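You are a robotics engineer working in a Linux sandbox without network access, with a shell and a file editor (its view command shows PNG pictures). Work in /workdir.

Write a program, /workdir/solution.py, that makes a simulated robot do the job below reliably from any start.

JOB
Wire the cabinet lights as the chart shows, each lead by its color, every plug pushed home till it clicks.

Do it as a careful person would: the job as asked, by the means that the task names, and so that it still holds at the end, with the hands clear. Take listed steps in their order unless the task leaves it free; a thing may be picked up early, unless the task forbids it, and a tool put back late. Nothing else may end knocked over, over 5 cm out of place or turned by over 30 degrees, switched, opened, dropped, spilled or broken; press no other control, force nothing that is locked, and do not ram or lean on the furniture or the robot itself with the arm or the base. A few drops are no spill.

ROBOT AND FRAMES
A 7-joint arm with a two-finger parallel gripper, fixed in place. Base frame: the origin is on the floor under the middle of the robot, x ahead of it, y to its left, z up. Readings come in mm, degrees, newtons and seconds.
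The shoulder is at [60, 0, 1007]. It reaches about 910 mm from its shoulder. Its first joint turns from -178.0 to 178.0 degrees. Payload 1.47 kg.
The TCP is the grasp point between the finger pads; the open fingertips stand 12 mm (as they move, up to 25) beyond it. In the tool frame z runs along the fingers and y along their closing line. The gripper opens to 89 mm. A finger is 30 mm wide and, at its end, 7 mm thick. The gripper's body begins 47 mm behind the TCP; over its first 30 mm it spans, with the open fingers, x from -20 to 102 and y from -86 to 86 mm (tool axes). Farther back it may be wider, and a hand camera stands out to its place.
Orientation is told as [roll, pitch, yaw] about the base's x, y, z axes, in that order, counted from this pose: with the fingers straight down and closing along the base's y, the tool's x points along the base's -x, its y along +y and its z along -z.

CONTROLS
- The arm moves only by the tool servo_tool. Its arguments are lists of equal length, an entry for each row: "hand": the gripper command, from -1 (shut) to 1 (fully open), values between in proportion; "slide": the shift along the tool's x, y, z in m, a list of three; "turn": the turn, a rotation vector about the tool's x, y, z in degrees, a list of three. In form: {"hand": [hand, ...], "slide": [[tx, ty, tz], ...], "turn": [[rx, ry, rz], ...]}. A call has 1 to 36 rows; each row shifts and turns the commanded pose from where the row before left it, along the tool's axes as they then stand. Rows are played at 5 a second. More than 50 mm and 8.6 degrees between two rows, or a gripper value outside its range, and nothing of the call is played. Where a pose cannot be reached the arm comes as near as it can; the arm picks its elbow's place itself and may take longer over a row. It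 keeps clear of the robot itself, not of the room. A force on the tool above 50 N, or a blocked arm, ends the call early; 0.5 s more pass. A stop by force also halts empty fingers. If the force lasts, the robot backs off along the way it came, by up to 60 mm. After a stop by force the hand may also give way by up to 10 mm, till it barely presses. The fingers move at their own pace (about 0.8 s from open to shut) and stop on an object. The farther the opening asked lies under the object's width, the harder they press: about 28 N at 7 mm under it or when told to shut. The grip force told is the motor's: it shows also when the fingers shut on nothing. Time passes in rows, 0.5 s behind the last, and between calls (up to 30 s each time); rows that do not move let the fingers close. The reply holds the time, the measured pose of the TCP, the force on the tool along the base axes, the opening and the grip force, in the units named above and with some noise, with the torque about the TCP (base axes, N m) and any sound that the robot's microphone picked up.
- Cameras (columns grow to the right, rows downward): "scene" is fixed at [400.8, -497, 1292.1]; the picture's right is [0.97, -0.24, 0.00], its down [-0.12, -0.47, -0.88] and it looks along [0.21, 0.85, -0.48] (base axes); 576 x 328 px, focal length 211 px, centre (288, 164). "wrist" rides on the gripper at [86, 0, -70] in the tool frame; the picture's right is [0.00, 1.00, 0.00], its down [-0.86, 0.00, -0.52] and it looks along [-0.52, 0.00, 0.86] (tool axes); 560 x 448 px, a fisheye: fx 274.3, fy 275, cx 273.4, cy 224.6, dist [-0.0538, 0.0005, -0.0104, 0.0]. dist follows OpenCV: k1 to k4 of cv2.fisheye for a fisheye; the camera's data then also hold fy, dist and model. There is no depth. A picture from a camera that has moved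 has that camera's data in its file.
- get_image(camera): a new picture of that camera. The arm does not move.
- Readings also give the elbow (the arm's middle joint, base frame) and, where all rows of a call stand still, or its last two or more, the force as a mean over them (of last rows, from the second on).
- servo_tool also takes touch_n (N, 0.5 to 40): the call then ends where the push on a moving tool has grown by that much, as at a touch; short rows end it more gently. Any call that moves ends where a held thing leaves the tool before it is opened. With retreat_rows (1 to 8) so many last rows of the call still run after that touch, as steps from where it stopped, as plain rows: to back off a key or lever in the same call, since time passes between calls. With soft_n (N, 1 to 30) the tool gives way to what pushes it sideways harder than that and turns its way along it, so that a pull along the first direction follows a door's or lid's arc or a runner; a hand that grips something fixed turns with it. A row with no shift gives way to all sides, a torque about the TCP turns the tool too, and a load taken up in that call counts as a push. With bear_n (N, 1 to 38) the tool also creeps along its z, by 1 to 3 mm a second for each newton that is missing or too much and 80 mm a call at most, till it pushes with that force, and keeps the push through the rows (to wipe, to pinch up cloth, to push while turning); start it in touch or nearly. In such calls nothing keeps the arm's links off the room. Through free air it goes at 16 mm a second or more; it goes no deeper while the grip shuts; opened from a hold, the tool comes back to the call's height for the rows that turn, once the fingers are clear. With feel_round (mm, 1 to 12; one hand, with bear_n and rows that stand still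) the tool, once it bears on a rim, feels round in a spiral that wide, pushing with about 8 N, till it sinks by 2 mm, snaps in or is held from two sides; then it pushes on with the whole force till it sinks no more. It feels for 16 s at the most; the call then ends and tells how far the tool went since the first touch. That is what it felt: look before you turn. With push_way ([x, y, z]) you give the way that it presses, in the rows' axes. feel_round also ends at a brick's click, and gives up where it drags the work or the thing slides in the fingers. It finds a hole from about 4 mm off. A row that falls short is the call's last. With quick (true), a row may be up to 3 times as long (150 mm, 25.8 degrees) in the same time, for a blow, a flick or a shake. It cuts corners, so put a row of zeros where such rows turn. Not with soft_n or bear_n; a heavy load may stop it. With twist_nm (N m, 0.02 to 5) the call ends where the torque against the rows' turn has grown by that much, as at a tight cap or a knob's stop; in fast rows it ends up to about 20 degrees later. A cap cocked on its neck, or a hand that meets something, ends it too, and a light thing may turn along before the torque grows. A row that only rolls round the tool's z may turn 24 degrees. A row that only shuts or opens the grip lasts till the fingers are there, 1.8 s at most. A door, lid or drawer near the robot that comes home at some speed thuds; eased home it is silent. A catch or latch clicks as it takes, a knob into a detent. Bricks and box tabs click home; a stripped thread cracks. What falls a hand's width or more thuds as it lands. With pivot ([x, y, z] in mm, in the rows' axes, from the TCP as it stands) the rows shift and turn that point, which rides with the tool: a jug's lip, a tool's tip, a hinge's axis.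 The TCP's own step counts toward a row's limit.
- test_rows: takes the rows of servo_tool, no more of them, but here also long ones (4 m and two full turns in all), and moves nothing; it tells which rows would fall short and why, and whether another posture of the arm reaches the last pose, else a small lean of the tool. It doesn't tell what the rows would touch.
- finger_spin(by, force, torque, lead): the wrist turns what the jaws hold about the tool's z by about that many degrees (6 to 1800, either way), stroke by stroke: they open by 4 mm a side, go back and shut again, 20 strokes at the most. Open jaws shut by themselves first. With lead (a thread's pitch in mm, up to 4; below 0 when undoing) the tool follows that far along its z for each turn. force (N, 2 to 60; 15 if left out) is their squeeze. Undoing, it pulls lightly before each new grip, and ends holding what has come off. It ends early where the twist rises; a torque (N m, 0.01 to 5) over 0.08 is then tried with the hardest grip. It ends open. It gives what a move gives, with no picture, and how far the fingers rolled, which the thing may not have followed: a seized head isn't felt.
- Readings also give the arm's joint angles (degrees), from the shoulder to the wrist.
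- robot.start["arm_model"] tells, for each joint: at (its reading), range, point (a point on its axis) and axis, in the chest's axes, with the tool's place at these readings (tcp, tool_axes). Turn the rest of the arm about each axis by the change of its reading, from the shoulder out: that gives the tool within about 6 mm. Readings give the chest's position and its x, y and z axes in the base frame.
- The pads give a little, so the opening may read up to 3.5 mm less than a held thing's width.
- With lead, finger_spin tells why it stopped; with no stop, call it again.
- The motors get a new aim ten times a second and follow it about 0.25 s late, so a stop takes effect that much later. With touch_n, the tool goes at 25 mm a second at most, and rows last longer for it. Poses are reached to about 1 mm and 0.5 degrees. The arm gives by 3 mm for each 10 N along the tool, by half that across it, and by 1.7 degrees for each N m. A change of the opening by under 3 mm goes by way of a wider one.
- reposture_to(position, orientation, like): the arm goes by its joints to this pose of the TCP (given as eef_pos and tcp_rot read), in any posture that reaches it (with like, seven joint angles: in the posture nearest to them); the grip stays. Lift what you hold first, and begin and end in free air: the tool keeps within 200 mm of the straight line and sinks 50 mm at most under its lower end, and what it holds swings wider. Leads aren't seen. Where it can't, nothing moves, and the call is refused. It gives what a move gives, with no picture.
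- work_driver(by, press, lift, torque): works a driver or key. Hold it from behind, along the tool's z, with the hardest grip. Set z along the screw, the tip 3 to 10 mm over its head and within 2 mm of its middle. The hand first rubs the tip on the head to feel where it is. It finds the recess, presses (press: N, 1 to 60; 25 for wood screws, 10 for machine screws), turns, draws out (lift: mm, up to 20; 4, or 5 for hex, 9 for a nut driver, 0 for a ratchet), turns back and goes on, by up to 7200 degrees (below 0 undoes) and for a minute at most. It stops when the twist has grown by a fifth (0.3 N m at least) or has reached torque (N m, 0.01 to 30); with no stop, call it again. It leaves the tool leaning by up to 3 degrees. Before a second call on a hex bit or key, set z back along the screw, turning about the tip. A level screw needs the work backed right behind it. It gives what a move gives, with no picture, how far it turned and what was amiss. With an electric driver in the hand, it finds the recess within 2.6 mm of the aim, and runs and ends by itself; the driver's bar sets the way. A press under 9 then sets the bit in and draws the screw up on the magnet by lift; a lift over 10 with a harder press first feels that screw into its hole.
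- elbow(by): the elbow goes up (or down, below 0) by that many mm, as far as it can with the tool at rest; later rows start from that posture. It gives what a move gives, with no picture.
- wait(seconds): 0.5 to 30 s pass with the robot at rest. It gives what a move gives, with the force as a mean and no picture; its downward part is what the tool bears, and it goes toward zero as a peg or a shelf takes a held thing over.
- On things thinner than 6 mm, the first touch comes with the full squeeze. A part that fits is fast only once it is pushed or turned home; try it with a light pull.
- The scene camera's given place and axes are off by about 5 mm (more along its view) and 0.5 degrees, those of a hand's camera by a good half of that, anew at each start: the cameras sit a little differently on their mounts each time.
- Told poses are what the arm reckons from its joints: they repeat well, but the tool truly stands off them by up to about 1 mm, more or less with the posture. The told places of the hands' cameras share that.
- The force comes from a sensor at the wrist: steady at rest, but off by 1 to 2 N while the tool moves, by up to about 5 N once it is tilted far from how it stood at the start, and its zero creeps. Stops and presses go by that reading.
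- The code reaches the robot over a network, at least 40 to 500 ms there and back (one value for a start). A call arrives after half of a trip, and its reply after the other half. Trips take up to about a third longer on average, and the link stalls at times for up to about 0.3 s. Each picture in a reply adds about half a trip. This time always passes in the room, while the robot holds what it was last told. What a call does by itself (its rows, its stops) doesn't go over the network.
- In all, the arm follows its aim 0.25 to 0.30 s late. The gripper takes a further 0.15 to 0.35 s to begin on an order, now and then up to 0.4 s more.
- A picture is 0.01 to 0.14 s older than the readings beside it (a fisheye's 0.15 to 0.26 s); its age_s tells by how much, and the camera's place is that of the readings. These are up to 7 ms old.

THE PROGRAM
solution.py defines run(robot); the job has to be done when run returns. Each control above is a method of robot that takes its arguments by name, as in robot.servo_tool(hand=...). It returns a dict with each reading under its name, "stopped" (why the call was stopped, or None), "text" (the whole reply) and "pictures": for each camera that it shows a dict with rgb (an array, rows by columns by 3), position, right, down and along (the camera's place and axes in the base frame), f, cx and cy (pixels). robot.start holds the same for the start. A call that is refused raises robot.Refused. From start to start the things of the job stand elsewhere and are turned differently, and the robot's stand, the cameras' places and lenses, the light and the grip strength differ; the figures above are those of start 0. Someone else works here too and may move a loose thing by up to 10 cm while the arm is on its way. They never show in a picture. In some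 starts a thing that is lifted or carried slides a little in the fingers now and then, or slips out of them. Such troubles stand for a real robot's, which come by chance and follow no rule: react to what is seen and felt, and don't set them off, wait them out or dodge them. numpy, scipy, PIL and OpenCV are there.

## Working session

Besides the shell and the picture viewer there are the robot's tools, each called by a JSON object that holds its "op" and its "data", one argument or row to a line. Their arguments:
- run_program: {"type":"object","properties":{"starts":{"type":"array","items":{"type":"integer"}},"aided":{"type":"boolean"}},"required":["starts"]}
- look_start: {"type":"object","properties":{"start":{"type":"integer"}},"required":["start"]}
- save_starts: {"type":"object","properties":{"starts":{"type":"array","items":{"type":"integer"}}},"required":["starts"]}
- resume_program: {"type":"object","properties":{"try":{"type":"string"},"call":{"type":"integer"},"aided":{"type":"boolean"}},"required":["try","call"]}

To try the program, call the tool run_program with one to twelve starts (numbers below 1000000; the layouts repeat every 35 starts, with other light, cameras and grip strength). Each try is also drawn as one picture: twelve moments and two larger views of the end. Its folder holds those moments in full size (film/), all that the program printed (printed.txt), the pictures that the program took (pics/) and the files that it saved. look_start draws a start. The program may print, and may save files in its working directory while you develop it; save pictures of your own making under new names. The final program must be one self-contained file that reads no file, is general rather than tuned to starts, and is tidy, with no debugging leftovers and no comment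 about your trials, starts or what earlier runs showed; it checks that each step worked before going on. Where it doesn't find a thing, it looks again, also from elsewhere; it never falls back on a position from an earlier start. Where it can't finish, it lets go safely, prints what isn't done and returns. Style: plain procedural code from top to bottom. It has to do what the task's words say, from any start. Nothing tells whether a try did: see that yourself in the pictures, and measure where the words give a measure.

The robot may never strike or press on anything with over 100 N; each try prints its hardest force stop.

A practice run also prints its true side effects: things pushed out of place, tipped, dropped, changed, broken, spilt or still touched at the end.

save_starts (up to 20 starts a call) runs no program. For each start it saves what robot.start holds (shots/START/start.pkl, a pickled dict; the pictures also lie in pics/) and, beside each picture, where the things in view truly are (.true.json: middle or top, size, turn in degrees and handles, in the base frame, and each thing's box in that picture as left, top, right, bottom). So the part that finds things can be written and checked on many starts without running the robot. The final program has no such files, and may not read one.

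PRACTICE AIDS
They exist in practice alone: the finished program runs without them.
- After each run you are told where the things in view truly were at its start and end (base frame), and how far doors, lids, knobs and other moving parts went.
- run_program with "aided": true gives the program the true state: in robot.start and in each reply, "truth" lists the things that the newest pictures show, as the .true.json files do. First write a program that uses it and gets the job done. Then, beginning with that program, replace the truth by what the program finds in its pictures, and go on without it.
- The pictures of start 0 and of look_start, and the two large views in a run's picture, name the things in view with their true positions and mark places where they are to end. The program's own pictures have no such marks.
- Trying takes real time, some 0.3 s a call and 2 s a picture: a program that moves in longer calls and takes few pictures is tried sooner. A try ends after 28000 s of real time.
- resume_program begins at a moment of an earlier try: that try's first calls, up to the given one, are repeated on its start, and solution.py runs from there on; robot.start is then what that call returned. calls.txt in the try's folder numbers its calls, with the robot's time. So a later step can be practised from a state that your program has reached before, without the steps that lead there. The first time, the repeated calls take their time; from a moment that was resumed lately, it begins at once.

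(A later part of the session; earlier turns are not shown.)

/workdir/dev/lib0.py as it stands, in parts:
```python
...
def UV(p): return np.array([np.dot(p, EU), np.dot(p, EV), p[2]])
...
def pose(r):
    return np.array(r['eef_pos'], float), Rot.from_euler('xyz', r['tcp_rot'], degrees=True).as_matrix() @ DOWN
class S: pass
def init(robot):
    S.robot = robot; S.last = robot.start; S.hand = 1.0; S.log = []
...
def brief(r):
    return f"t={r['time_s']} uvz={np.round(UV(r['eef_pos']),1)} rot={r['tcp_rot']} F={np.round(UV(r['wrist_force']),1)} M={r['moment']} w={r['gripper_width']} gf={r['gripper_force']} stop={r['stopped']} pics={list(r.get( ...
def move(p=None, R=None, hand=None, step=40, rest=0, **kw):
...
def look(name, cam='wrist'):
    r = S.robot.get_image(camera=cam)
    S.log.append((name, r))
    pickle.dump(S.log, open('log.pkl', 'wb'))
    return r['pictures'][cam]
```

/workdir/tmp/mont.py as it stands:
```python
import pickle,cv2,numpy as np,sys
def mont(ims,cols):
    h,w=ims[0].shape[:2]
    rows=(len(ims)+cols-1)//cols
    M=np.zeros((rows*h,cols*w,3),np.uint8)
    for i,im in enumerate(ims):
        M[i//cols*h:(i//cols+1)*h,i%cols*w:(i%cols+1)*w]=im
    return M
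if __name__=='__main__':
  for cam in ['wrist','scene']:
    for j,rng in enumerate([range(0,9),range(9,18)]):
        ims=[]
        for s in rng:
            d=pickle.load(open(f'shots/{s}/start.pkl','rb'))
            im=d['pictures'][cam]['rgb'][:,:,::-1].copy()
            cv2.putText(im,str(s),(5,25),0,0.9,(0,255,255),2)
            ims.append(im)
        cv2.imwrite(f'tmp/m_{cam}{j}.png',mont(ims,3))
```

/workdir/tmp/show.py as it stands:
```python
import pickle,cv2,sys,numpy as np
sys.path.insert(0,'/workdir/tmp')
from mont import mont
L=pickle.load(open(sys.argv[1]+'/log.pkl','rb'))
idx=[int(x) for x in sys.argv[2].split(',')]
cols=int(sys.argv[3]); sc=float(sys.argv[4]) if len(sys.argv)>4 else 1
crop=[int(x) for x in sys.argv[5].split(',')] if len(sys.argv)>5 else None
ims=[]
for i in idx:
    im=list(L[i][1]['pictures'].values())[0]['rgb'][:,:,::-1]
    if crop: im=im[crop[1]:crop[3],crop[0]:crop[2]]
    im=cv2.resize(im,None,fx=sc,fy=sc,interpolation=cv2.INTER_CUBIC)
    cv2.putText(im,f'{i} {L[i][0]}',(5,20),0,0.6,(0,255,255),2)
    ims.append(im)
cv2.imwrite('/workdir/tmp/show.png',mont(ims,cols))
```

View /workdir/tmp/show.png

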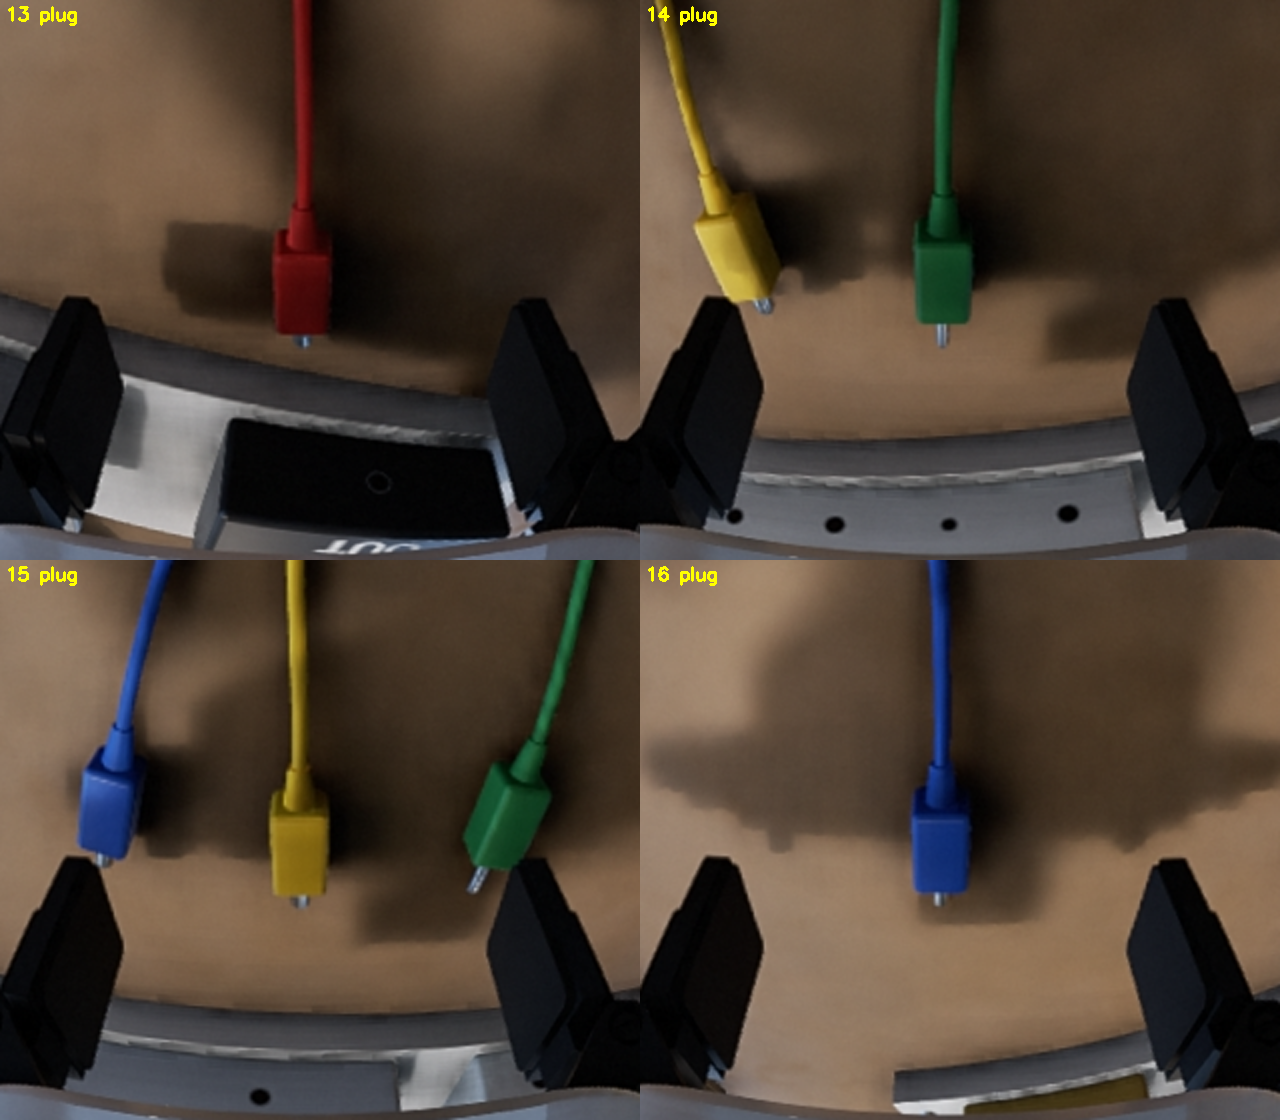

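```bash
cd /workdir && cat > dev/cam.py <<'E'
import numpy as np, cv2, pickle
EU = np.array([1, -1, 0]) / 2 ** .5
EV = np.array([1, 1, 0]) / 2 ** .5
EZ = np.array([0, 0, 1.])
B=np.array([EU,EV,EZ])
def project(p,P):
    d=P-np.array(p['position'])
    x=d@np.array(p['right']);y=d@np.array(p['down']);z=d@np.array(p['along'])
    r=np.hypot(x,y);th=np.arctan2(r,z);k=p['dist']
    td=th*(1+k[0]*th**2+k[1]*th**4+k[2]*th**6+k[3]*th**8)
    s=td/np.maximum(r,1e-9)
    s=np.where(th<1.35,s,1e3)
    return np.stack([p['cx']+p['f']*x*s,p['cy']+p['fy']*y*s],-1)
def rays(p,px):
    px=np.asarray(px,float)
    x=(px[...,0]-p['cx'])/p['f'];y=(px[...,1]-p['cy'])/p['fy']
    td=np.hypot(x,y);th=td.copy();k=p['dist']
    for i in range(8):
        th=td/(1+k[0]*th**2+k[1]*th**4+k[2]*th**6+k[3]*th**8)
    s=np.sin(th)/np.maximum(td,1e-9)
    return (x*s)[...,None]*p['right']+(y*s)[...,None]*p['down']+np.cos(th)[...,None]*p['along']
def warp(p,P):
    a=project(p,P).astype('f4')
    return cv2.remap(p['rgb'],a[...,0],a[...,1],cv2.INTER_CUBIC)
def pics(run):
    return [(n,r['pictures']['wrist']) for n,r in pickle.load(open(run+'/log.pkl','rb'))]
E
cat > tmp/tri.py <<'E'
import sys; sys.path.insert(0,'dev')
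from cam import *
from scipy.optimize import least_squares
L=pics('runs/004_start0')
obs=[]
for i,(n,p) in enumerate(L):
    g=cv2.cvtColor(p['rgb'],cv2.COLOR_RGB2GRAY).astype('f4')
    bg=cv2.medianBlur(g.astype('u1'),21).astype('f4')
    m=((g<0.55*bg)&(bg>40)).astype('u1')
    n_,lab,st,c=cv2.connectedComponentsWithStats(m)
    for j in range(1,n_):
        x,y,w,h,a=st[j]
        if 5<a<150 and a>0.6*w*h and max(w,h)<1.7*min(w,h):
            d=B@rays(p,c[j]); o=B@p['position']
            if d[1]>0.1:
                q=o+d*(690-o[1])/d[1]
                if 755<q[2]<790: obs.append((i,c[j],o,d,q,a))
for u0 in [-260,-135,-10,28,66,104,215,370]:
    pass
for o in sorted(obs,key=lambda o:o[4][0]): print(o[0],np.round(o[1],1),np.round(o[4],1),o[5])
pickle.dump(obs,open('tmp/obs.pkl','wb'))
E
python3 tmp/tri.py
```

```text
4 [349.7 298. ] [-307.5  690.   758.2] 11
6 [496.9 277.4] [-283.5  690.   758.1] 25
3 [132.6 284.9] [-151.4  690.   755.8] 8
7 [474.  288.5] [-132.1  690.   768.8] 10
8 [494.2 293.8] [-130.   690.   773.1] 6
14 [452.5 346.9] [-127.7  690.   771.4] 15
5 [311.4 305.9] [-126.5  690.   768.2] 27
13 [113.1 315.8] [-123.1  690.   771.3] 30
4 [ 75.4 299.1] [-119.7  690.   771.3] 17
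3 [ 95.5 291.6] [-119.   690.   768.6] 13
0 [334.6 302.8] [-101.3  690.   771.6] 26
5 [269.5 322. ] [-98.6 690.  781.7] 13
6 [268.8 341.9] [-97.9 690.  785.5] 23
5 [268.7 292.5] [-97.8 690.  755. ] 15
14 [383.6 376.9] [-64.9 690.  779.5] 11
9 [522.2 277.6] [-42.4 690.  768.7] 11
15 [487.5 352. ] [-35.2 690.  772.5] 18
1 [295.8 110.9] [-30.6 690.  765.1] 12
0 [291.4 301.7] [-30.6 690.  766. ] 9
14 [333.6 376.4] [-30.  690.  771.4] 70
13 [ 14.4 265.3] [-24.5 690.  771.2] 33
3 [ 32.4 277.8] [-20.1 690.  768.1] 14
9 [503.1 282.9] [-2.000e-01  6.900e+02  7.687e+02] 8
10 [520.9 287.6] [  3.  690.  773.2] 9
15 [462.4 361.4] [  5.6 690.  772.3] 13
7 [318.7 305.9] [  8.3 690.  768.8] 34
8 [326.9 316.9] [  9.  690.  771.8] 56
1 [265.  110.5] [ 10.3 690.  764.8] 6
2 [262.  271.8] [ 11.  690.  765.7] 13
14 [274.1 381.8] [ 11.2 690.  771.1] 34
6 [101.6 304.6] [ 14.1 690.  771.6] 30
5 [120.2 295.6] [ 14.8 690.  767.9] 20
12 [534.1 275.2] [ 39.7 690.  770.7] 8
11 [532.1 275.2] [ 40.3 690.  769.3] 8
9 [478.1 288.6] [ 41.4 690.  768.7] 26
10 [497.5 295. ] [ 44.5 690.  773.4] 32
7 [256.  306.5] [ 50.1 690.  768.7] 73
8 [253.8 318. ] [ 50.3 690.  771.7] 116
0 [240.5 301.2] [ 52.  690.  765.6] 10
2 [220.6 270.8] [ 52.5 690.  765.1] 25
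14 [216.9 381.8] [ 52.6 690.  771. ] 59
6 [ 63.6 296.4] [ 55.5 690.  771.6] 39
5 [ 82.7 289.5] [ 56.5 690.  768. ] 31
11 [516.5 280.2] [ 81.4 690.  769.4] 13
12 [518.5 279.8] [ 81.4 690.  770.2] 13
9 [445.1 294.6] [ 83.1 690.  768.6] 34
10 [464.9 302.8] [ 85.7 690.  773.1] 48
8 [186.2 314.3] [ 90.1 690.  771.5] 51
7 [195.6 304. ] [ 91.7 690.  768.7] 61
1 [204.7 113.2] [ 92.3 690.  765. ] 10
0 [216.2 300.2] [ 92.5 690.  765.4] 8
14 [166.8 377.3] [ 94.  690.  770.8] 47
2 [181.5 269.5] [ 94.4 690.  765.2] 22
6 [ 36.1 288.8] [ 97.1 690.  771.5] 25
5 [ 54.1 283.4] [ 98.4 690.  767.8] 21
15 [324.2 374.8] [140.4 690.  760.4] 6
12 [449.7 295.1] [190.4 690.  770.1] 32
11 [446.  295.6] [190.8 690.  769.5] 33
16 [486.5 345.7] [192.6 690.  771.9] 26
9 [311.4 307. ] [193.  690.  768.5] 61
10 [319.3 320.2] [193.9 690.  772.8] 100
15 [249.5 388. ] [195.6 690.  772.2] 62
8 [ 59.7 293.9] [200.3 690.  771.3] 33
7 [ 78.6 289.1] [201.4 690.  768.4] 24
14 [ 76.5 358. ] [202.6 690.  771. ] 18
2 [100.1 263.9] [203.3 690.  765.2] 14
16 [383.7 376.4] [300.5 690.  759.4] 9
12 [240.  307.5] [351.2 690.  769.7] 62
11 [234.6 307.9] [352.2 690.  769.7] 56
10 [ 82.3 300.8] [353.8 690.  772.6] 39
9 [100.  293.9] [354.6 690.  768.6] 26
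15 [ 72.7 349. ] [354.9 690.  772.1] 24
0 [ 81.1 288.5] [383.2 690.  772.6] 39
```

```bash
cd /workdir && cat > tmp/tri2.py <<'E'
import sys; sys.path.insert(0,'dev')
from cam import *
from scipy.optimize import least_squares
from scipy.spatial.transform import Rotation as Rot
L=pics('runs/004_start0')
obs=pickle.load(open('tmp/obs.pkl','rb'))
u0=[-126,-30,10,51,92,197,353]
O=[]
for i,c,o,d,q,a in obs:
    k=np.argmin(np.abs(np.array(u0)-q[0]))
    if abs(u0[k]-q[0])<11 and 763<q[2]<775 and a>=13: O.append((i,k,c))
def cam(p,x):
    A=np.array([p['right'],p['down'],p['along']]).T
    q=dict(p); q['position']=p['position']+A@x[:3]
    A=A@Rot.from_rotvec(x[3:6]/57.3).as_matrix()
    q['right'],q['down'],q['along']=A.T
    return q
def res(x,w):
    P=x[6:].reshape(-1,3)@B
    return np.concatenate([project(cam(L[i][1],x),P[k])-c for i,k,c in O]+[x[:3]*w/3,x[3:6]*w/.3])
for w in [1000,0.3]:
    s=least_squares(res,np.r_[np.zeros(6),np.array([[u,700,765] for u in u0]).ravel()],args=(w,),loss='soft_l1')
    print(np.round(s.x[:6],2),np.sqrt(np.mean(s.fun**2)));print(np.round(s.x[6:].reshape(-1,3),1))
x=s.x
ims=[]
U,Z=np.meshgrid(np.arange(-320,420,.5),np.arange(810,730,-.5))
for i in [0,2,4,13,6,8,10,12]:
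    ims.append(warp(cam(L[i][1],x),U[...,None]*EU+x[7+6]*EV+Z[...,None]*EZ))
cv2.imwrite('tmp/show.png',np.vstack(ims)[:,:,::-1])
E
python3 tmp/tri2.py
```

```text
[ 0. -0. -0. -0. -0. -0.] 0.7785704317573287
[[-125.1  684.6  773.8]
 [ -29.6  685.3  773.8]
 [  10.1  684.5  773.9]
 [  49.9  684.1  774.1]
 [  89.7  684.5  773.9]
 [ 195.1  684.7  774. ]
 [ 350.7  685.9  773.4]]
[ 2.14  0.71 -3.56 -0.33  0.11 -0.25] 0.4965091624684203
[[-127.7  683.8  778. ]
 [ -32.7  684.4  778.2]
 [   7.2  683.6  777.9]
 [  47.   683.2  778.2]
 [  86.6  683.5  778. ]
 [ 192.1  684.2  778. ]
 [ 348.   685.4  777.7]]
```

View /workdir/tmp/show.png

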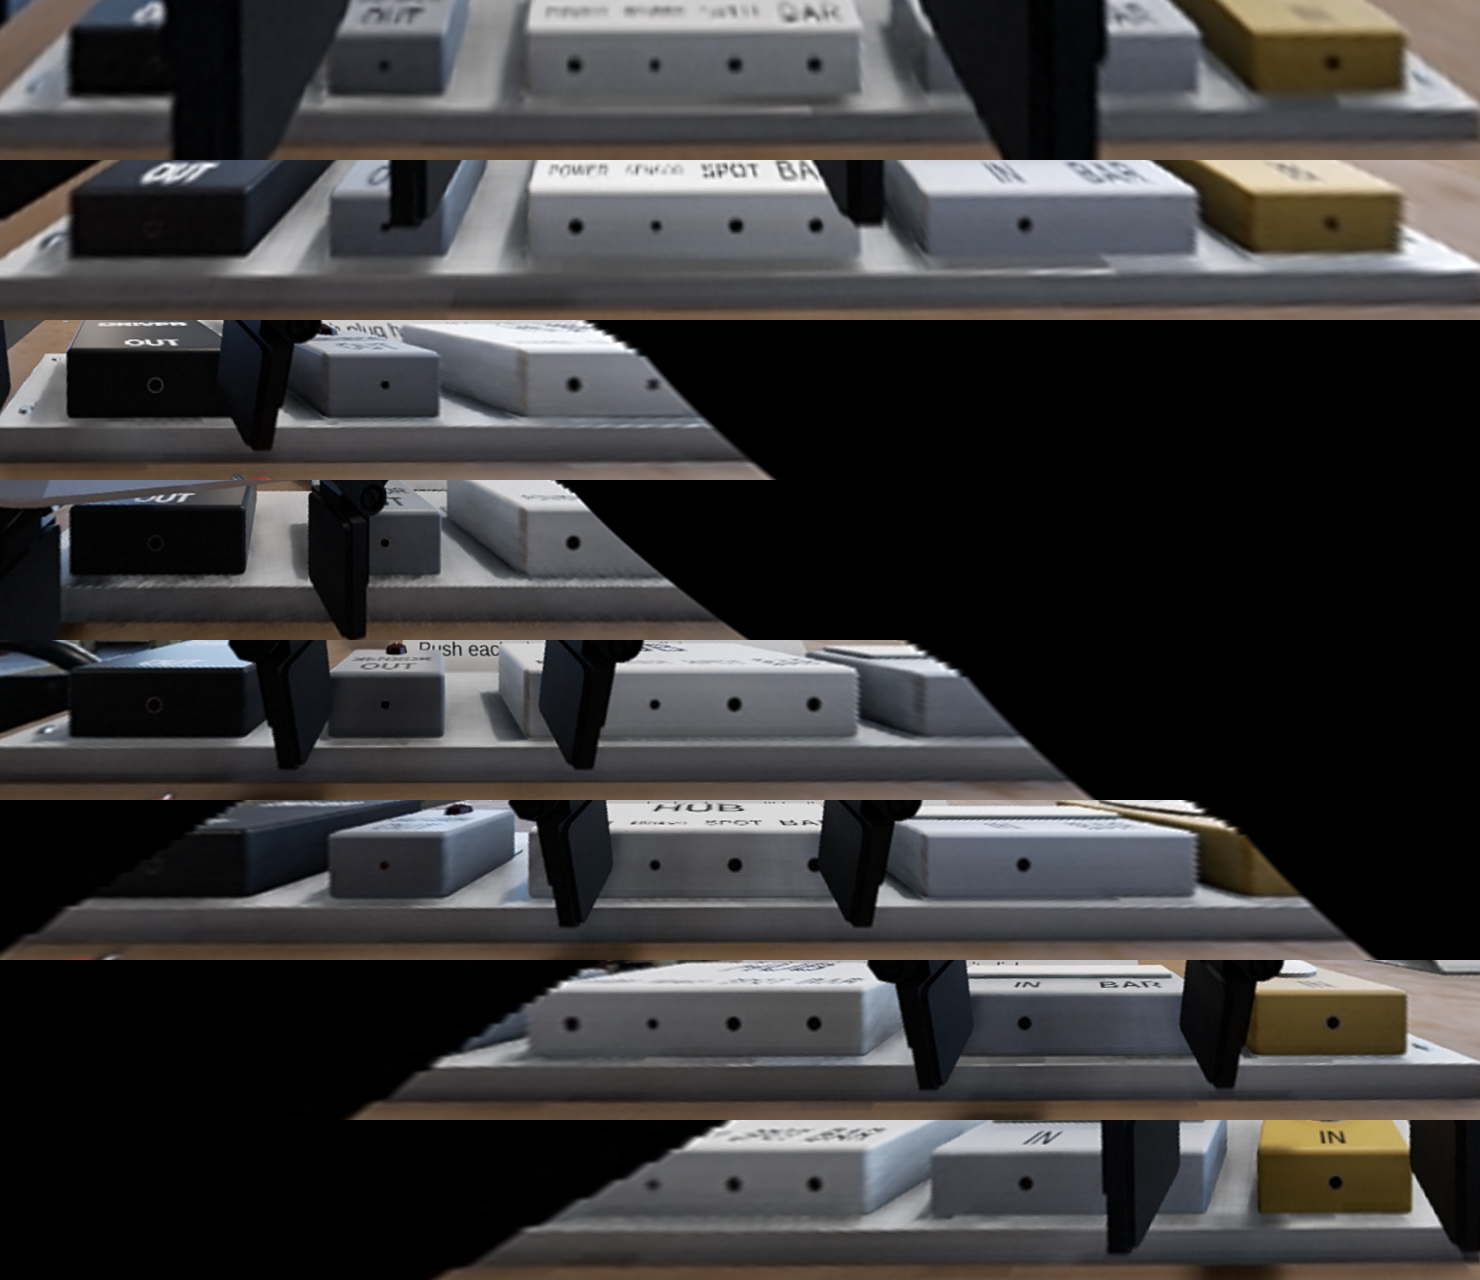

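```bash
cd /workdir && cat > tmp/pl.py <<'E'
import sys; sys.path.insert(0,'dev');sys.path.insert(0,'tmp')
from cam import *
from mont import mont
L=pics('runs/004_start0')
ims=[]
for z in [754,747]:
  for i,(c,yaw) in zip([13,14,15,16],[((308,597),-29),((425,423),-52),((549,287),-42),((643,131),-60)]):
    a=np.radians(yaw+90); ax=np.array([np.cos(a),np.sin(a),0]); sd=np.array([np.sin(a),-np.cos(a),0])
    S_,A=np.meshgrid(np.arange(-16,16,.1),np.arange(30,-32,-.1))
    im=warp(L[i][1],np.array([*c,z])+S_[...,None]*sd+A[...,None]*ax).copy()
    for k in range(-30,31,5):
        cv2.line(im,(0,300-k*10),(40,300-k*10),(255,255,255),1); cv2.putText(im,str(k),(42,305-k*10),0,.4,(255,255,255))
    ims.append(im[:,:250])
cv2.imwrite('tmp/show.png',mont(ims,8)[:,:,::-1])
E
python3 tmp/pl.py
cat > dev/kin.py <<'E'
import numpy as np, pickle
from scipy.spatial.transform import Rotation as Rot
from scipy.optimize import least_squares
d=pickle.load(open('/workdir/shots/0/start.pkl','rb')); M=d['arm_model']
def fk(q):
    R=np.eye(3);t=np.zeros(3);pts=[]
    for a,p,ax,qq in zip(M['at'],M['point'],M['axis'],q):
        p=np.array(p);ax=np.array(ax)/np.linalg.norm(ax)
        pts.append(R@p+t+[0,0,1007])
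        Q=Rot.from_rotvec(ax*np.radians(qq-a)).as_matrix()
        t=R@(p-Q@p)+t;R=R@Q
    return R@np.array(M['tcp'])+t+[0,0,1007],R@np.array(M['tool_axes']).T,pts
DOWN=np.diag([-1.,1,-1])
def ori(yaw,pitch=0,roll=0): return Rot.from_euler('xyz',[roll,pitch,yaw],degrees=True).as_matrix()@DOWN
def W(u,v,z): return np.array([(u+v)/2**.5,(v-u)/2**.5,z])
def ik(p,R,j3):
    az=np.degrees(np.arctan2(p[1],p[0]-60))
    def full(x): return np.r_[x[:2],j3,x[2:]]
    def f(x):
        a,b,_=fk(full(x)); return np.r_[a-p,Rot.from_matrix(b@R.T).as_rotvec()*200]
    s=least_squares(f,[az,30,70,0,70,-180]); return full(s.x),s.cost
if __name__=='__main__':
  np.set_printoptions(suppress=True,precision=0,linewidth=150)
  for u,v in [(-240,670),(-30,670),(90,670),(195,670),(400,680),(100,500)]:
    for pitch in [0,-15]:
      for j3 in [-60,-30,0,30,60]:
        q,c=ik(W(u,v,795),ori(45,pitch),j3); print(u,v,pitch,q,round(c),fk(q)[2][3])
E
python3 dev/kin.py
```

```text
-240 670 0 [  97.   71.  -60.   58.   57.   77. -177.] 0 [  72.  289. 1078.]
-240 670 0 [  85.   60.  -30.   60.   28.   67. -168.] 0 [ 108.  273. 1115.]
-240 670 0 [  69.   56.    0.   61.    0.   63. -156.] 0 [ 156.  254. 1128.]
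-240 670 0 [  53.   60.   30.   60.  -28.   67. -144.] 0 [ 205.  236. 1115.]
-240 670 0 [  42.   71.   60.   58.  -57.   77. -134.] 0 [ 243.  224. 1078.]
-240 670 -15 [ 111.   65.  -60.   81.   59.   53. -183.] 0 [   6.  275. 1107.]
-240 670 -15 [  93.   50.  -30.   84.   24.   39. -167.] 0 [  71.  254. 1162.]
-240 670 -15 [  71.   45.    0.   85.  -11.   37. -147.] 0 [ 141.  230. 1177.]
-240 670 -15 [  49.   50.   30.   83.  -42.   44. -130.] 0 [ 208.  207. 1161.]
-240 670 -15 [  32.   64.   60.   80.  -71.   60. -120.] 0 [ 268.  186. 1111.]
-30 670 0 [  91.   61.  -60.   81.   55.   69. -201.] 0 [ 102.  270. 1124.]
-30 670 0 [  74.   47.  -30.   84.   26.   56. -188.] 0 [ 154.  228. 1174.]
-30 670 0 [  52.   42.    0.   85.    0.   53. -173.] 0 [ 207.  185. 1188.]
-30 670 0 [  29.   47.   30.   84.  -26.   56. -159.] 0 [ 260.  143. 1174.]
-30 670 0 [  12.   61.   60.   81.  -55.   69. -146.] 0 [ 314.  103. 1124.]
-30 670 -15 [ 100.   56.  -60.   99.   64.   47. -210.] 0 [  58.  262. 1149.]
-30 670 -15 [  79.   39.  -30.  102.   31.   31. -193.] 0 [ 128.  212. 1205.]
-30 670 -15 [  52.   35.    0.  104.   -4.   27. -170.] 0 [ 189.  165. 1218.]
-30 670 -15 [  25.   39.   30.  102.  -37.   33. -149.] 0 [ 249.  117. 1205.]
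-30 670 -15 [   4.   56.   60.   99.  -68.   49. -134.] 0 [ 313.   64. 1150.]
90 670 0 [  80.   61.  -60.   82.   55.   68. -212.] 0 [ 151.  257. 1126.]
90 670 0 [  63.   46.  -30.   85.   26.   56. -199.] 0 [ 194.  205. 1176.]
90 670 0 [  41.   42.    0.   86.    0.   52. -184.] 0 [ 238.  153. 1190.]
90 670 0 [  18.   46.   30.   85.  -26.   56. -170.] 0 [ 283.  102. 1176.]
90 670 0 [   1.   61.   60.   82.  -55.   68. -157.] 0 [ 328.   51. 1126.]
90 670 -15 [  89.   55.  -60.   99.   67.   49. -224.] 0 [ 111.  255. 1152.]
90 670 -15 [  68.   39.  -30.  103.   36.   32. -208.] 0 [ 168.  193. 1206.]
90 670 -15 [  40.   34.    0.  105.    3.   26. -187.] 0 [ 218.  135. 1220.]
90 670 -15 [  13.   39.   30.  103.  -32.   31. -164.] 0 [ 268.   75. 1206.]
90 670 -15 [  -8.   56.   60.  100.  -65.   47. -147.] 0 [ 321.    8. 1151.]
195 670 0 [  68.   64.  -60.   76.   55.   71. -220.] 0 [ 205.  237. 1114.]
195 670 0 [  52.   50.  -30.   79.   27.   58. -208.] 0 [ 236.  184. 1162.]
195 670 0 [  31.   45.    0.   80.    0.   55. -194.] 0 [ 269.  128. 1176.]
195 670 0 [  10.   50.   30.   79.  -27.   58. -179.] 0 [ 304.   72. 1162.]
195 670 0 [  -5.   64.   60.   76.  -55.   71. -167.] 0 [ 337.   20. 1114.]
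195 670 -15 [  76.   58.  -60.   94.   69.   53. -233.] 0 [ 168.  243. 1141.]
195 670 -15 [  56.   42.  -30.   97.   40.   36. -220.] 0 [ 209.  176. 1195.]
195 670 -15 [  31.   37.    0.   99.    8.   29. -200.] 0 [ 248.  111. 1209.]
195 670 -15 [   4.   42.   30.   98.  -28.   32. -178.] 0 [ 286.   44. 1195.]
195 670 -15 [ -16.   58.   60.   95.  -62.   48. -160.] 0 [ 326.  -29. 1138.]
400 680 0 [  25.   82.  -60.   21.   59.   86. -219.] 14 [ 346.   82. 1020.]
400 680 0 [  21.   79.  -30.   22.   30.   81. -215.] 11 [ 345.   83. 1021.]
400 680 0 [  16.   77.    0.   23.    0.   79. -209.] 10 [ 346.   80. 1022.]
400 680 0 [  10.   78.   30.   22.  -30.   81. -204.] 11 [ 347.   78. 1021.]
400 680 0 [   7.   82.   60.   21.  -59.   86. -200.] 14 [ 347.   79. 1020.]
400 680 -15 [  43.   71.  -60.   62.   72.   66. -239.] 0 [ 299.  163. 1077.]
400 680 -15 [  31.   59.  -30.   65.   42.   53. -231.] 0 [ 309.  120. 1117.]
400 680 -15 [  14.   55.    0.   67.   11.   46. -218.] 0 [ 322.   65. 1132.]
400 680 -15 [  -4.   59.   30.   66.  -23.   48. -202.] 0 [ 336.    6. 1118.]
400 680 -15 [ -17.   72.   60.   63.  -57.   59. -189.] 0 [ 347.  -41. 1074.]
100 500 0 [  97.   29.  -60.  128.   38.   43. -214.] 0 [  85.  170. 1250.]
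100 500 0 [  68.   17.  -30.  130.   14.   36. -198.] 0 [ 133.  110. 1274.]
100 500 0 [  38.   15.    0.  130.    0.   35. -187.] 0 [ 158.   76. 1277.]
100 500 0 [   8.   17.   30.  130.  -14.   36. -177.] 0 [ 184.   43. 1274.]
100 500 0 [ -21.   29.   60.  128.  -38.   43. -160.] 0 [ 231.  -18. 1250.]
100 500 -15 [ 102.   23.  -60.  139.   57.   23. -230.] 0 [  75.  144. 1267.]
100 500 -15 [  71.   12.  -30.  142.   29.   14. -210.] 0 [ 119.   91. 1284.]
100 500 -15 [  38.   10.    0.  143.    9.   12. -195.] 0 [ 141.   64. 1286.]
100 500 -15 [   5.   12.   30.  143.  -14.   12. -178.] 0 [ 162.   35. 1284.]
100 500 -15 [ -28.   23.   60.  140.  -51.   20. -151.] 0 [ 205.  -26. 1266.]
```

View /workdir/tmp/show.png

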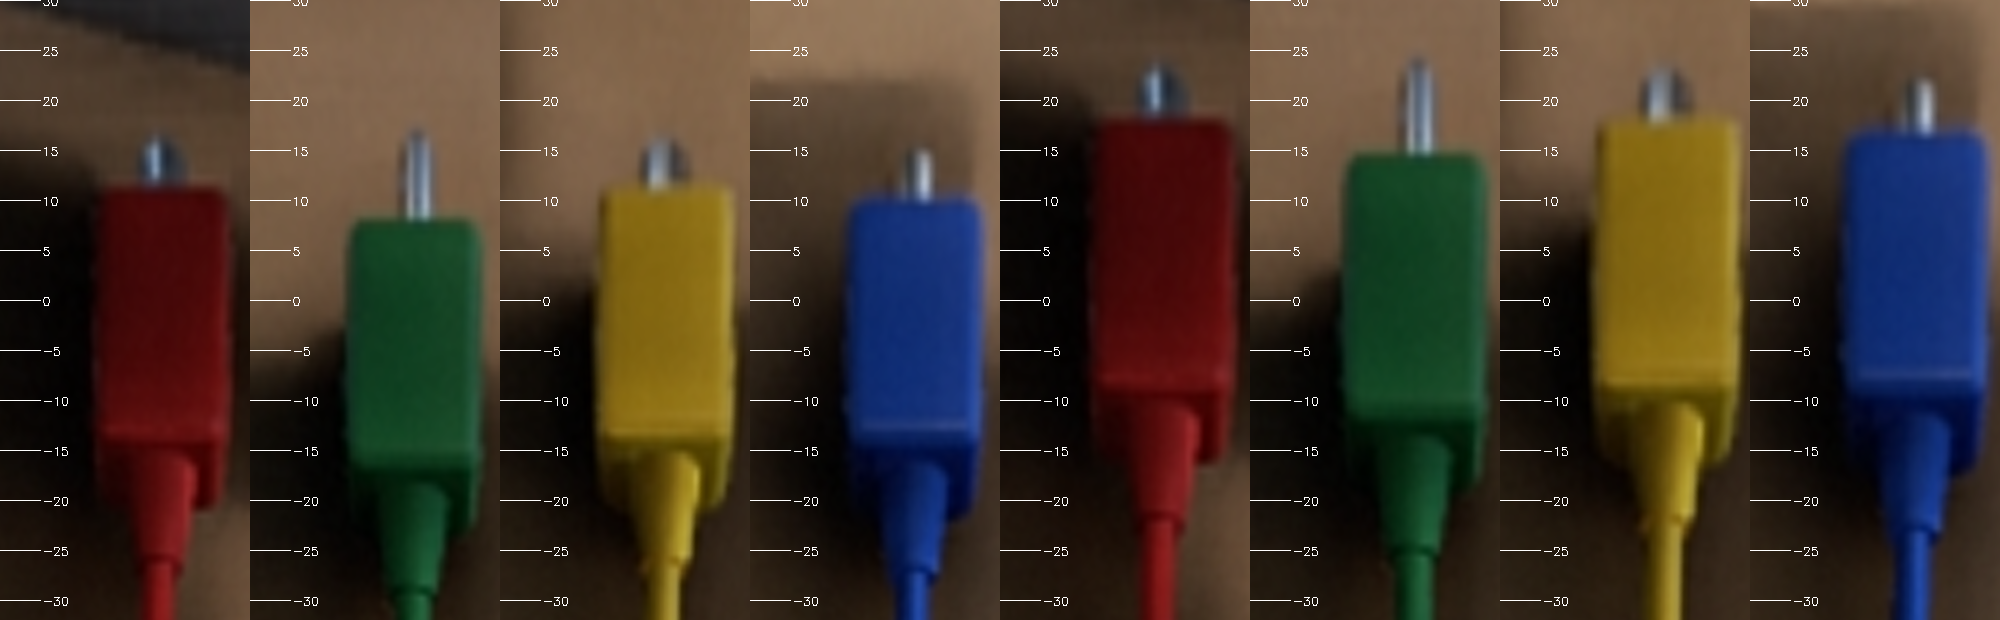

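```bash
cd /workdir && cat > dev/e2.py <<'E'
def hand_for(w): return w / 89 * 2 - 1
def wait(s=0.5):
    S.last = S.robot.wait(seconds=s); print('wait', brief(S.last))
def run(robot):
    init(robot)
    move(W(-100, 560, 850), ori(45), hand=hand_for(14))
    wait(); wait(); wait(1)
    for k in range(3): move(step=10)
    for k in range(3):
        S.last = robot.servo_tool(hand=[S.hand], slide=[[0,0,0]], turn=[[0,0,0]]); print('zero', brief(S.last))
    for k in range(4):
        S.last = robot.servo_tool(hand=[S.hand], slide=[[0,0.0005,0]], turn=[[0,0,0]]); print('half', brief(S.last))
    for w, pitch in [(14, 0), (30, 0), (0,0), (14, -10), (14, -20)]:
        move(W(-100, 560, 778), ori(45, pitch), hand=hand_for(w), rest=5); look('w%d' % w)
        r = move(W(-100, 560, 755), ori(45, pitch), step=2, touch_n=3); print(r['text'] if w==0 else '')
        wait()
    move(W(-100, 560, 820), ori(45, -10), hand=hand_for(34))
    # red plug
    a = np.radians(61); ax = np.array([np.cos(a), np.sin(a), 0])
    c = np.array([308, 597, 747.])
    R = ori(61, -10)
    off = np.array([-18., 0, 21.5])  # plug centre in tool
    off = R.T @ (ax * 8.5 + np.array([0,0,-21.5]))
    print('off', off)
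    p = c - R @ off
    move(p + [0, 0, 40], R, rest=2); look('above')
    move(p, R, step=10, rest=2); look('down')
    move(p, R, hand=-1, rest=5); look('shut')
    move(p + [0, 0, 40], R, step=10, rest=2); look('lift')
    R = ori(45, -10)
    sock = W(-240, 685, 774)
    p = sock - EV * 23 - R @ off
    move(p - EV * 15 + [0,0,10], R, step=20, rest=2); look('pre')
    move(p - EV * 4, R, step=5, rest=2); look('pre')
    for k in range(14):
        S.last = robot.servo_tool(hand=[-1]*3, slide=[(R.T @ EV * 0.0015).tolist(),[0,0,0],[0,0,0]], turn=[[0,0,0]]*3); print('push', brief(S.last), S.last.get('sound'), [k for k in S.last if 'sound' in k or 'hear' in k])
        if k in (3, 6): look('push')
        if UV(S.last['wrist_force'])[1] < -25: break
    print(S.last['text']); look('end')
    move(hand=hand_for(26), rest=4); look('open')
    move(pose(S.last)[0] + [0, 0, 40], step=10); look('up')
E
cat dev/lib0.py dev/e2.py > solution.py
```

```text
(no output)
```

{"op": "run_program", "data": {
  "starts": [0]
}}

```text
start 0: the program ran to its end; ended at 79 s after 68 calls; force stops 0; side effects: none; picture: runs/005_start0/film.png
truly, at the start (base frame, mm): red lead middle [200.0, 539.0, 743.0]; red plug middle [193.0, 662.0, 747.0], turned -29.0 degrees; red plug middle [308.0, 597.0, 747.0], turned -29.0 degrees; green lead middle [382.0, 306.0, 743.0]; green plug middle [425.0, 423.0, 747.0], turned -52.0 degrees; green plug middle [506.0, 319.0, 747.0], turned -52.0 degrees; yellow lead middle [432.0, 254.0, 744.0]; yellow plug middle [451.0, 376.0, 747.0], turned -42.0 degrees; yellow plug middle [549.0, 287.0, 747.0], turned -42.0 degrees; blue lead middle [520.0, 137.0, 743.0]; blue plug middle [577.0, 246.0, 747.0], turned -60.0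 degrees; blue plug middle [643.0, 131.0, 747.0], turned -60.0 degrees
truly, at the end (base frame, mm): red lead middle [198.0, 565.0, 750.0]; red plug middle [193.0, 662.0, 747.0], turned -31.0 degrees; red plug middle [305.0, 645.0, 776.0], turned -45.0 degrees; green lead middle [382.0, 306.0, 743.0]; green plug middle [425.0, 423.0, 747.0], turned -52.0 degrees; yellow lead middle [432.0, 254.0, 744.0]; blue lead middle [520.0, 137.0, 743.0]; blue plug middle [643.0, 131.0, 747.0], turned -60.0 degrees; wiring chart middle [704.0, 596.0, 873.0], turned -46.0 degrees
7] F=[ 0.1 -0.5 -0.4] M=[0.06, -0.04, -0.01] w=14.0 gf=28.0 stop=None pics=[] None []
push t=61.5 uvz=[-240.3  654.8  795.1] rot=[-0.1, -9.8, 44.7] F=[ 0.5 -3.3  0.7] M=[0.06, -0.07, -0.02] w=14.0 gf=27.5 stop=None pics=[] None []
push t=62.9 uvz=[-240.2  654.7  795.3] rot=[-0.1, -9.6, 44.7] F=[ 0.8 -6.4  2. ] M=[0.07, -0.03, -0.02] w=14.0 gf=28.4 stop=None pics=[] None []
push t=64.1 uvz=[-240.3  655.   795.6] rot=[-0.1, -9.5, 44.7] F=[ 1.7 -9.1  2.9] M=[0.02, -0.06, -0.06] w=14.0 gf=27.9 stop=None pics=[] None []
push t=65.4 uvz=[-240.4  655.6  795.7] rot=[-0.2, -9.4, 44.7] F=[  2.9 -12.9   5.3] M=[-0.06, 0.0, -0.08] w=14.0 gf=28.1 stop=None pics=[] None []
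push t=66.8 uvz=[-240.4  655.9  795.9] rot=[-0.2, -9.2, 44.7] F=[  3.7 -16.1   6.2] M=[-0.07, 0.04, -0.09] w=14.0 gf=27.8 stop=None pics=[] None []
push t=68.0 uvz=[-240.6  656.2  796.2] rot=[-0.3, -9.1, 44.7] F=[  3.9 -18.9   6.8] M=[-0.13, 0.04, -0.11] w=14.0 gf=27.9 stop=None pics=[] None []
push t=69.3 uvz=[-240.8  656.1  796.5] rot=[-0.3, -9.0, 44.7] F=[  5.  -21.1   8.2] M=[-0.15, 0.05, -0.14] w=14.0 gf=28.1 stop=None pics=[] None []
push t=70.5 uvz=[-240.4  663.5  797.1] rot=[-0.1, -9.7, 44.7] F=[  2.3 -10.    5.1] M=[-0.01, -0.05, -0.05] w=14.0 gf=28.4 stop=None pics=[] None ['heard']
push t=71.8 uvz=[-240.4  663.7  797.2] rot=[-0.2, -9.4, 44.8] F=[  3.5 -14.    7. ] M=[-0.09, 0.03, -0.06] w=14.0 gf=27.9 stop=None pics=[] None []
push t=73.0 uvz=[-240.5  663.8  797.2] rot=[-0.3, -9.3, 44.7] F=[  4.8 -16.4   7.9] M=[-0.12, 0.06, -0.07] w=14.0 gf=27.3 stop=None pics=[] None []
push t=74.2 uvz=[-240.5  663.9  797.3] rot=[-0.3, -9.1, 44.8] F=[  5.4 -19.7   8.7] M=[-0.13, 0.06, -0.09] w=14.0 gf=28.6 stop=None pics=[] None []
time_s: 74.2
eef_pos: [299.4, 639.5, 797.3]
tcp_rot: [-0.3, -9.1, 44.8]
wrist_force: [-10.1, -17.8, 8.7]
mean force: [-10.1, -17.66, 8.79]
moment: [-0.13, 0.06, -0.09]
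gripper_width: 14.0
gripper_force: 28.6
joint angles: [67.5, 47.2, 4.3, 78.6, -10.0, 46.6, -148.2]
elbow: [152.1, 233.0, 1168.0]
joints allow a turn about the tool's z of: [360.0, -40.0]
chest position: [-0.4, -0.6, 1007.1]
chest axes: [[1.0, 0.0, 0.0003], [0.0, 1.0, 0.0006], [-0.0003, -0.0006, 1.0]]
move [-240.5  663.9  797.3] -> t=77.3 uvz=[-240.3  663.9  797.4] rot=[-0.3, -9.0, 44.8] F=[ 0.4 -0.6  0.1] M=[0.12, -0.02, 0.0] w=25.9 gf=0.0 stop=None pics=[]
move [-240.3  663.9  837.4] -> t=78.9 uvz=[-239.4  670.2  833.9] rot=[-0.3, -9.8, 44.9] F=[ 0.1  0.  -0.7] M=[0.05, 0.0, 0.0] w=25.9 gf=0.0 stop=None pics=[]
```

```bash
cd /workdir && grep -v -E '^(eef|tcp|wrist_f|moment|gripper|joint|elbow|chest|time)' runs/005_start0/printed.txt | head -48 | cut -c1-175;  python3 tmp/show.py runs/005_start0 0,2,6,7,8,9,10,12,13,14 5 2 180,200,380,400
```

```text
move [-100.  560.  850.] -> t=2.4 uvz=[-99.5 559.3 850. ] rot=[0.0, -0.1, 45.2] F=[ 0.1 -0.8  0.1] M=[0.11, -0.08, -0.01] w=14.0 gf=0.0 stop=None pics=[]
wait t=3.5 uvz=[-99.8 559.5 850.3] rot=[0.0, -0.2, 45.2] F=[ 0.  -1.   0.1] M=[0.11, -0.11, 0.0] w=14.0 gf=0.0 stop=None pics=[]
wait t=4.6 uvz=[-99.7 559.5 850.3] rot=[0.0, -0.2, 45.1] F=[-0.1 -0.9  0. ] M=[0.1, -0.11, 0.0] w=14.0 gf=0.1 stop=None pics=[]
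wait t=6.2 uvz=[-99.7 559.5 850.3] rot=[0.0, -0.2, 45.1] F=[ 0.1 -1.  -0.3] M=[0.13, -0.09, 0.0] w=14.0 gf=0.1 stop=None pics=[]
move [-99.7 559.5 850.3] -> t=7.0 uvz=[-99.7 559.5 850.3] rot=[0.0, -0.2, 45.1] F=[-0.1 -0.9 -0.2] M=[0.11, -0.1, -0.01] w=14.0 gf=0.1 stop=None pics=[]
move [-99.7 559.5 850.3] -> t=7.9 uvz=[-99.7 559.5 850.3] rot=[0.0, -0.2, 45.1] F=[-0.2 -0.9 -0.1] M=[0.09, -0.11, 0.0] w=14.0 gf=0.0 stop=None pics=[]
move [-99.7 559.5 850.3] -> t=8.7 uvz=[-99.7 559.5 850.3] rot=[0.0, -0.2, 45.1] F=[-0.2 -0.9 -0.1] M=[0.08, -0.12, 0.0] w=14.0 gf=0.1 stop=None pics=[]
zero t=9.5 uvz=[-99.7 559.5 850.3] rot=[0.0, -0.2, 45.1] F=[-0.1 -0.8 -0.2] M=[0.09, -0.1, 0.01] w=14.0 gf=0.1 stop=None pics=[]
zero t=10.4 uvz=[-99.7 559.5 850.3] rot=[0.0, -0.2, 45.1] F=[ 0.1 -0.9 -0.3] M=[0.12, -0.08, -0.01] w=14.0 gf=0.0 stop=None pics=[]
zero t=11.2 uvz=[-99.7 559.5 850.3] rot=[0.0, -0.2, 45.1] F=[ 0.3 -1.  -0.2] M=[0.14, -0.08, 0.0] w=14.0 gf=0.1 stop=None pics=[]
half t=12.1 uvz=[-99.7 559.5 850.3] rot=[0.0, -0.2, 45.1] F=[ 0.1 -0.8 -0.3] M=[0.13, -0.08, 0.0] w=14.0 gf=0.1 stop=None pics=[]
half t=12.9 uvz=[-101.1  559.9  850.6] rot=[0.0, -0.2, 45.2] F=[ 0.1 -0.8 -0.1] M=[0.12, -0.08, 0.01] w=14.0 gf=0.1 stop=None pics=[]
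half t=13.8 uvz=[-101.   559.7  850.6] rot=[0.0, -0.2, 45.1] F=[ 0.1 -0.7 -0.2] M=[0.1, -0.06, 0.01] w=14.0 gf=0.2 stop=None pics=[]
half t=14.6 uvz=[-102.2  559.3  850. ] rot=[0.0, -0.2, 45.2] F=[ 0.6 -0.4 -0.1] M=[0.11, 0.02, -0.02] w=14.0 gf=0.0 stop=None pics=[]
move [-100.  560.  778.] -> t=16.6 uvz=[-99.2 559.7 778.1] rot=[-0.2, 0.2, 44.7] F=[ 0.6 -0.5  0.1] M=[0.13, 0.01, 0.01] w=14.0 gf=0.0 stop=None pics=[]
move [-100.  560.  755.] -> t=19.2 uvz=[-100.2  560.8  765.2] rot=[0.0, -0.1, 45.2] F=[-0.1 -0.4  0.2] M=[0.04, -0.06, 0.0] w=14.0 gf=0.1 stop=stopped in row 9: the force on t

wait t=20.3 uvz=[-100.2  560.8  765.2] rot=[0.0, -0.1, 45.2] F=[-0.  -0.6  0.3] M=[0.07, -0.05, 0.0] w=14.0 gf=0.0 stop=None pics=[]
move [-100.  560.  778.] -> t=22.2 uvz=[-100.1  559.5  778.3] rot=[0.0, -0.1, 44.7] F=[-0.1 -0.5  0. ] M=[0.05, -0.07, 0.0] w=30.1 gf=0.1 stop=None pics=[]
move [-100.  560.  755.] -> t=24.7 uvz=[-99.8 559.7 764.9] rot=[0.0, 0.0, 44.7] F=[ 0.3 -0.8  0.8] M=[0.12, -0.05, 0.0] w=30.1 gf=0.1 stop=stopped in row 9: the force on the t

wait t=25.8 uvz=[-99.7 559.6 764.9] rot=[0.0, -0.1, 44.7] F=[ 0.1 -0.6  0.5] M=[0.09, -0.07, -0.01] w=30.1 gf=0.0 stop=None pics=[]
move [-100.  560.  778.] -> t=27.7 uvz=[-100.2  560.   777.8] rot=[0.2, 0.5, 45.2] F=[ 0.6 -0.7  0. ] M=[0.14, -0.02, 0.0] w=0.0 gf=21.8 stop=None pics=[]
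move [-100.  560.  755.] -> t=30.2 uvz=[-100.8  559.6  764.5] rot=[-0.2, 0.2, 45.2] F=[ 0.  -0.4  0.5] M=[0.08, -0.07, 0.01] w=0.0 gf=20.6 stop=stopped in row 9: the force on 
stopped in row 9: the force on the tool changed by as much as was asked; the commanded pose now lies on the row's line, as far along as the tool got
wait t=31.3 uvz=[-100.8  559.6  764.6] rot=[-0.2, 0.2, 45.2] F=[ 0.2 -0.4  0.5] M=[0.06, -0.03, 0.0] w=0.0 gf=21.2 stop=None pics=[]
move [-100.  560.  778.] -> t=33.3 uvz=[-100.1  559.7  778.2] rot=[0.2, -10.3, 44.7] F=[ 0.1 -0.6 -0.3] M=[0.09, -0.05, 0.0] w=14.0 gf=0.0 stop=None pics=[]
move [-100.  560.  755.] -> t=35.6 uvz=[-100.1  560.3  767.7] rot=[0.2, -10.3, 44.7] F=[-0.  -0.6 -0.6] M=[0.1, -0.08, -0.01] w=14.0 gf=0.2 stop=stopped in row 8: the force on

wait t=36.7 uvz=[-100.1  560.4  767.6] rot=[0.0, -9.9, 44.7] F=[-0.2 -0.4 -0.1] M=[0.03, -0.06, -0.02] w=14.0 gf=0.0 stop=None pics=[]
move [-100.  560.  778.] -> t=38.8 uvz=[-100.3  560.   778. ] rot=[0.2, -20.2, 45.1] F=[ 0.1 -0.8 -0.2] M=[0.1, -0.08, 0.01] w=14.0 gf=0.1 stop=None pics=[]
move [-100.  560.  755.] -> t=41.0 uvz=[-100.   559.6  769. ] rot=[0.2, -20.2, 45.2] F=[ 0.2 -0.9 -0.1] M=[0.12, -0.08, 0.01] w=14.0 gf=0.2 stop=stopped in row 7: the force on

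wait t=42.1 uvz=[-99.9 559.7 769. ] rot=[0.2, -20.2, 45.1] F=[ 0.1 -0.9 -0.3] M=[0.11, -0.1, 0.01] w=14.0 gf=0.0 stop=None pics=[]
move [-100.  560.  820.] -> t=43.9 uvz=[-99.9 560.4 818.6] rot=[-0.3, -9.9, 45.2] F=[ 0.1 -0.6 -0.2] M=[0.1, -0.06, 0.0] w=33.9 gf=0.0 stop=None pics=[]
off [-4.63743008e+00  1.18586618e-15  2.26493762e+01]
move [-202.   631.8  808.5] -> t=46.5 uvz=[-201.6  631.9  809.6] rot=[0.3, -9.9, 60.8] F=[-0.2 -0.4 -0.6] M=[0.05, -0.07, -0.01] w=33.9 gf=0.1 stop=None pics=[]
move [-202.   631.8  768.5] -> t=48.7 uvz=[-202.7  631.9  769.4] rot=[-0.2, -10.0, 60.9] F=[ 0.1 -0.8 -0.3] M=[0.12, -0.08, -0.02] w=33.9 gf=0.0 stop=None pics=[]
move [-202.   631.8  768.5] -> t=50.7 uvz=[-201.5  632.3  768.5] rot=[-0.2, -10.0, 61.4] F=[-0.1 -0.6 -0.4] M=[0.07, -0.08, -0.02] w=14.0 gf=28.2 stop=None pics=[]
move [-202.   631.8  808.5] -> t=52.9 uvz=[-201.6  631.2  808.8] rot=[0.3, -9.9, 60.8] F=[-0.1 -0.6 -0.6] M=[0.07, -0.08, -0.02] w=14.0 gf=27.5 stop=None pics=[]
move [-240.   638.5  805.5] -> t=54.6 uvz=[-240.3  638.5  805.1] rot=[0.2, -10.3, 45.1] F=[ 0.1 -0.2 -0.6] M=[0.04, -0.04, 0.01] w=14.0 gf=28.1 stop=None pics=[]
move [-240.   649.5  795.5] -> t=56.4 uvz=[-239.9  649.3  795.9] rot=[0.0, -9.9, 44.7] F=[ 0.5 -0.5 -0.3] M=[0.12, -0.01, 0.02] w=14.0 gf=27.7 stop=None pics=[]
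push t=57.8 uvz=[-239.4  650.8  795.3] rot=[0.0, -9.9, 44.7] F=[ 0.  -0.8 -0.4] M=[0.11, -0.09, -0.01] w=14.0 gf=27.4 stop=None pics=[] None []
push t=59.0 uvz=[-239.2  652.4  795.3] rot=[0.0, -9.9, 44.7] F=[ 0.1 -0.4 -0.4] M=[0.07, -0.03, -0.01] w=14.0 gf=27.8 stop=None pics=[] None []
push t=60.2 uvz=[-240.4  654.4  795.2] rot=[0.0, -9.9, 44.7] F=[ 0.1 -0.5 -0.4] M=[0.06, -0.04, -0.01] w=14.0 gf=28.0 stop=None pics=[] None []
push t=61.5 uvz=[-240.3  654.8  795.1] rot=[-0.1, -9.8, 44.7] F=[ 0.5 -3.3  0.7] M=[0.06, -0.07, -0.02] w=14.0 gf=27.5 stop=None pics=[] None []
push t=62.9 uvz=[-240.2  654.7  795.3] rot=[-0.1, -9.6, 44.7] F=[ 0.8 -6.4  2. ] M=[0.07, -0.03, -0.02] w=14.0 gf=28.4 stop=None pics=[] None []
push t=64.1 uvz=[-240.3  655.   795.6] rot=[-0.1, -9.5, 44.7] F=[ 1.7 -9.1  2.9] M=[0.02, -0.06, -0.06] w=14.0 gf=27.9 stop=None pics=[] None []
```

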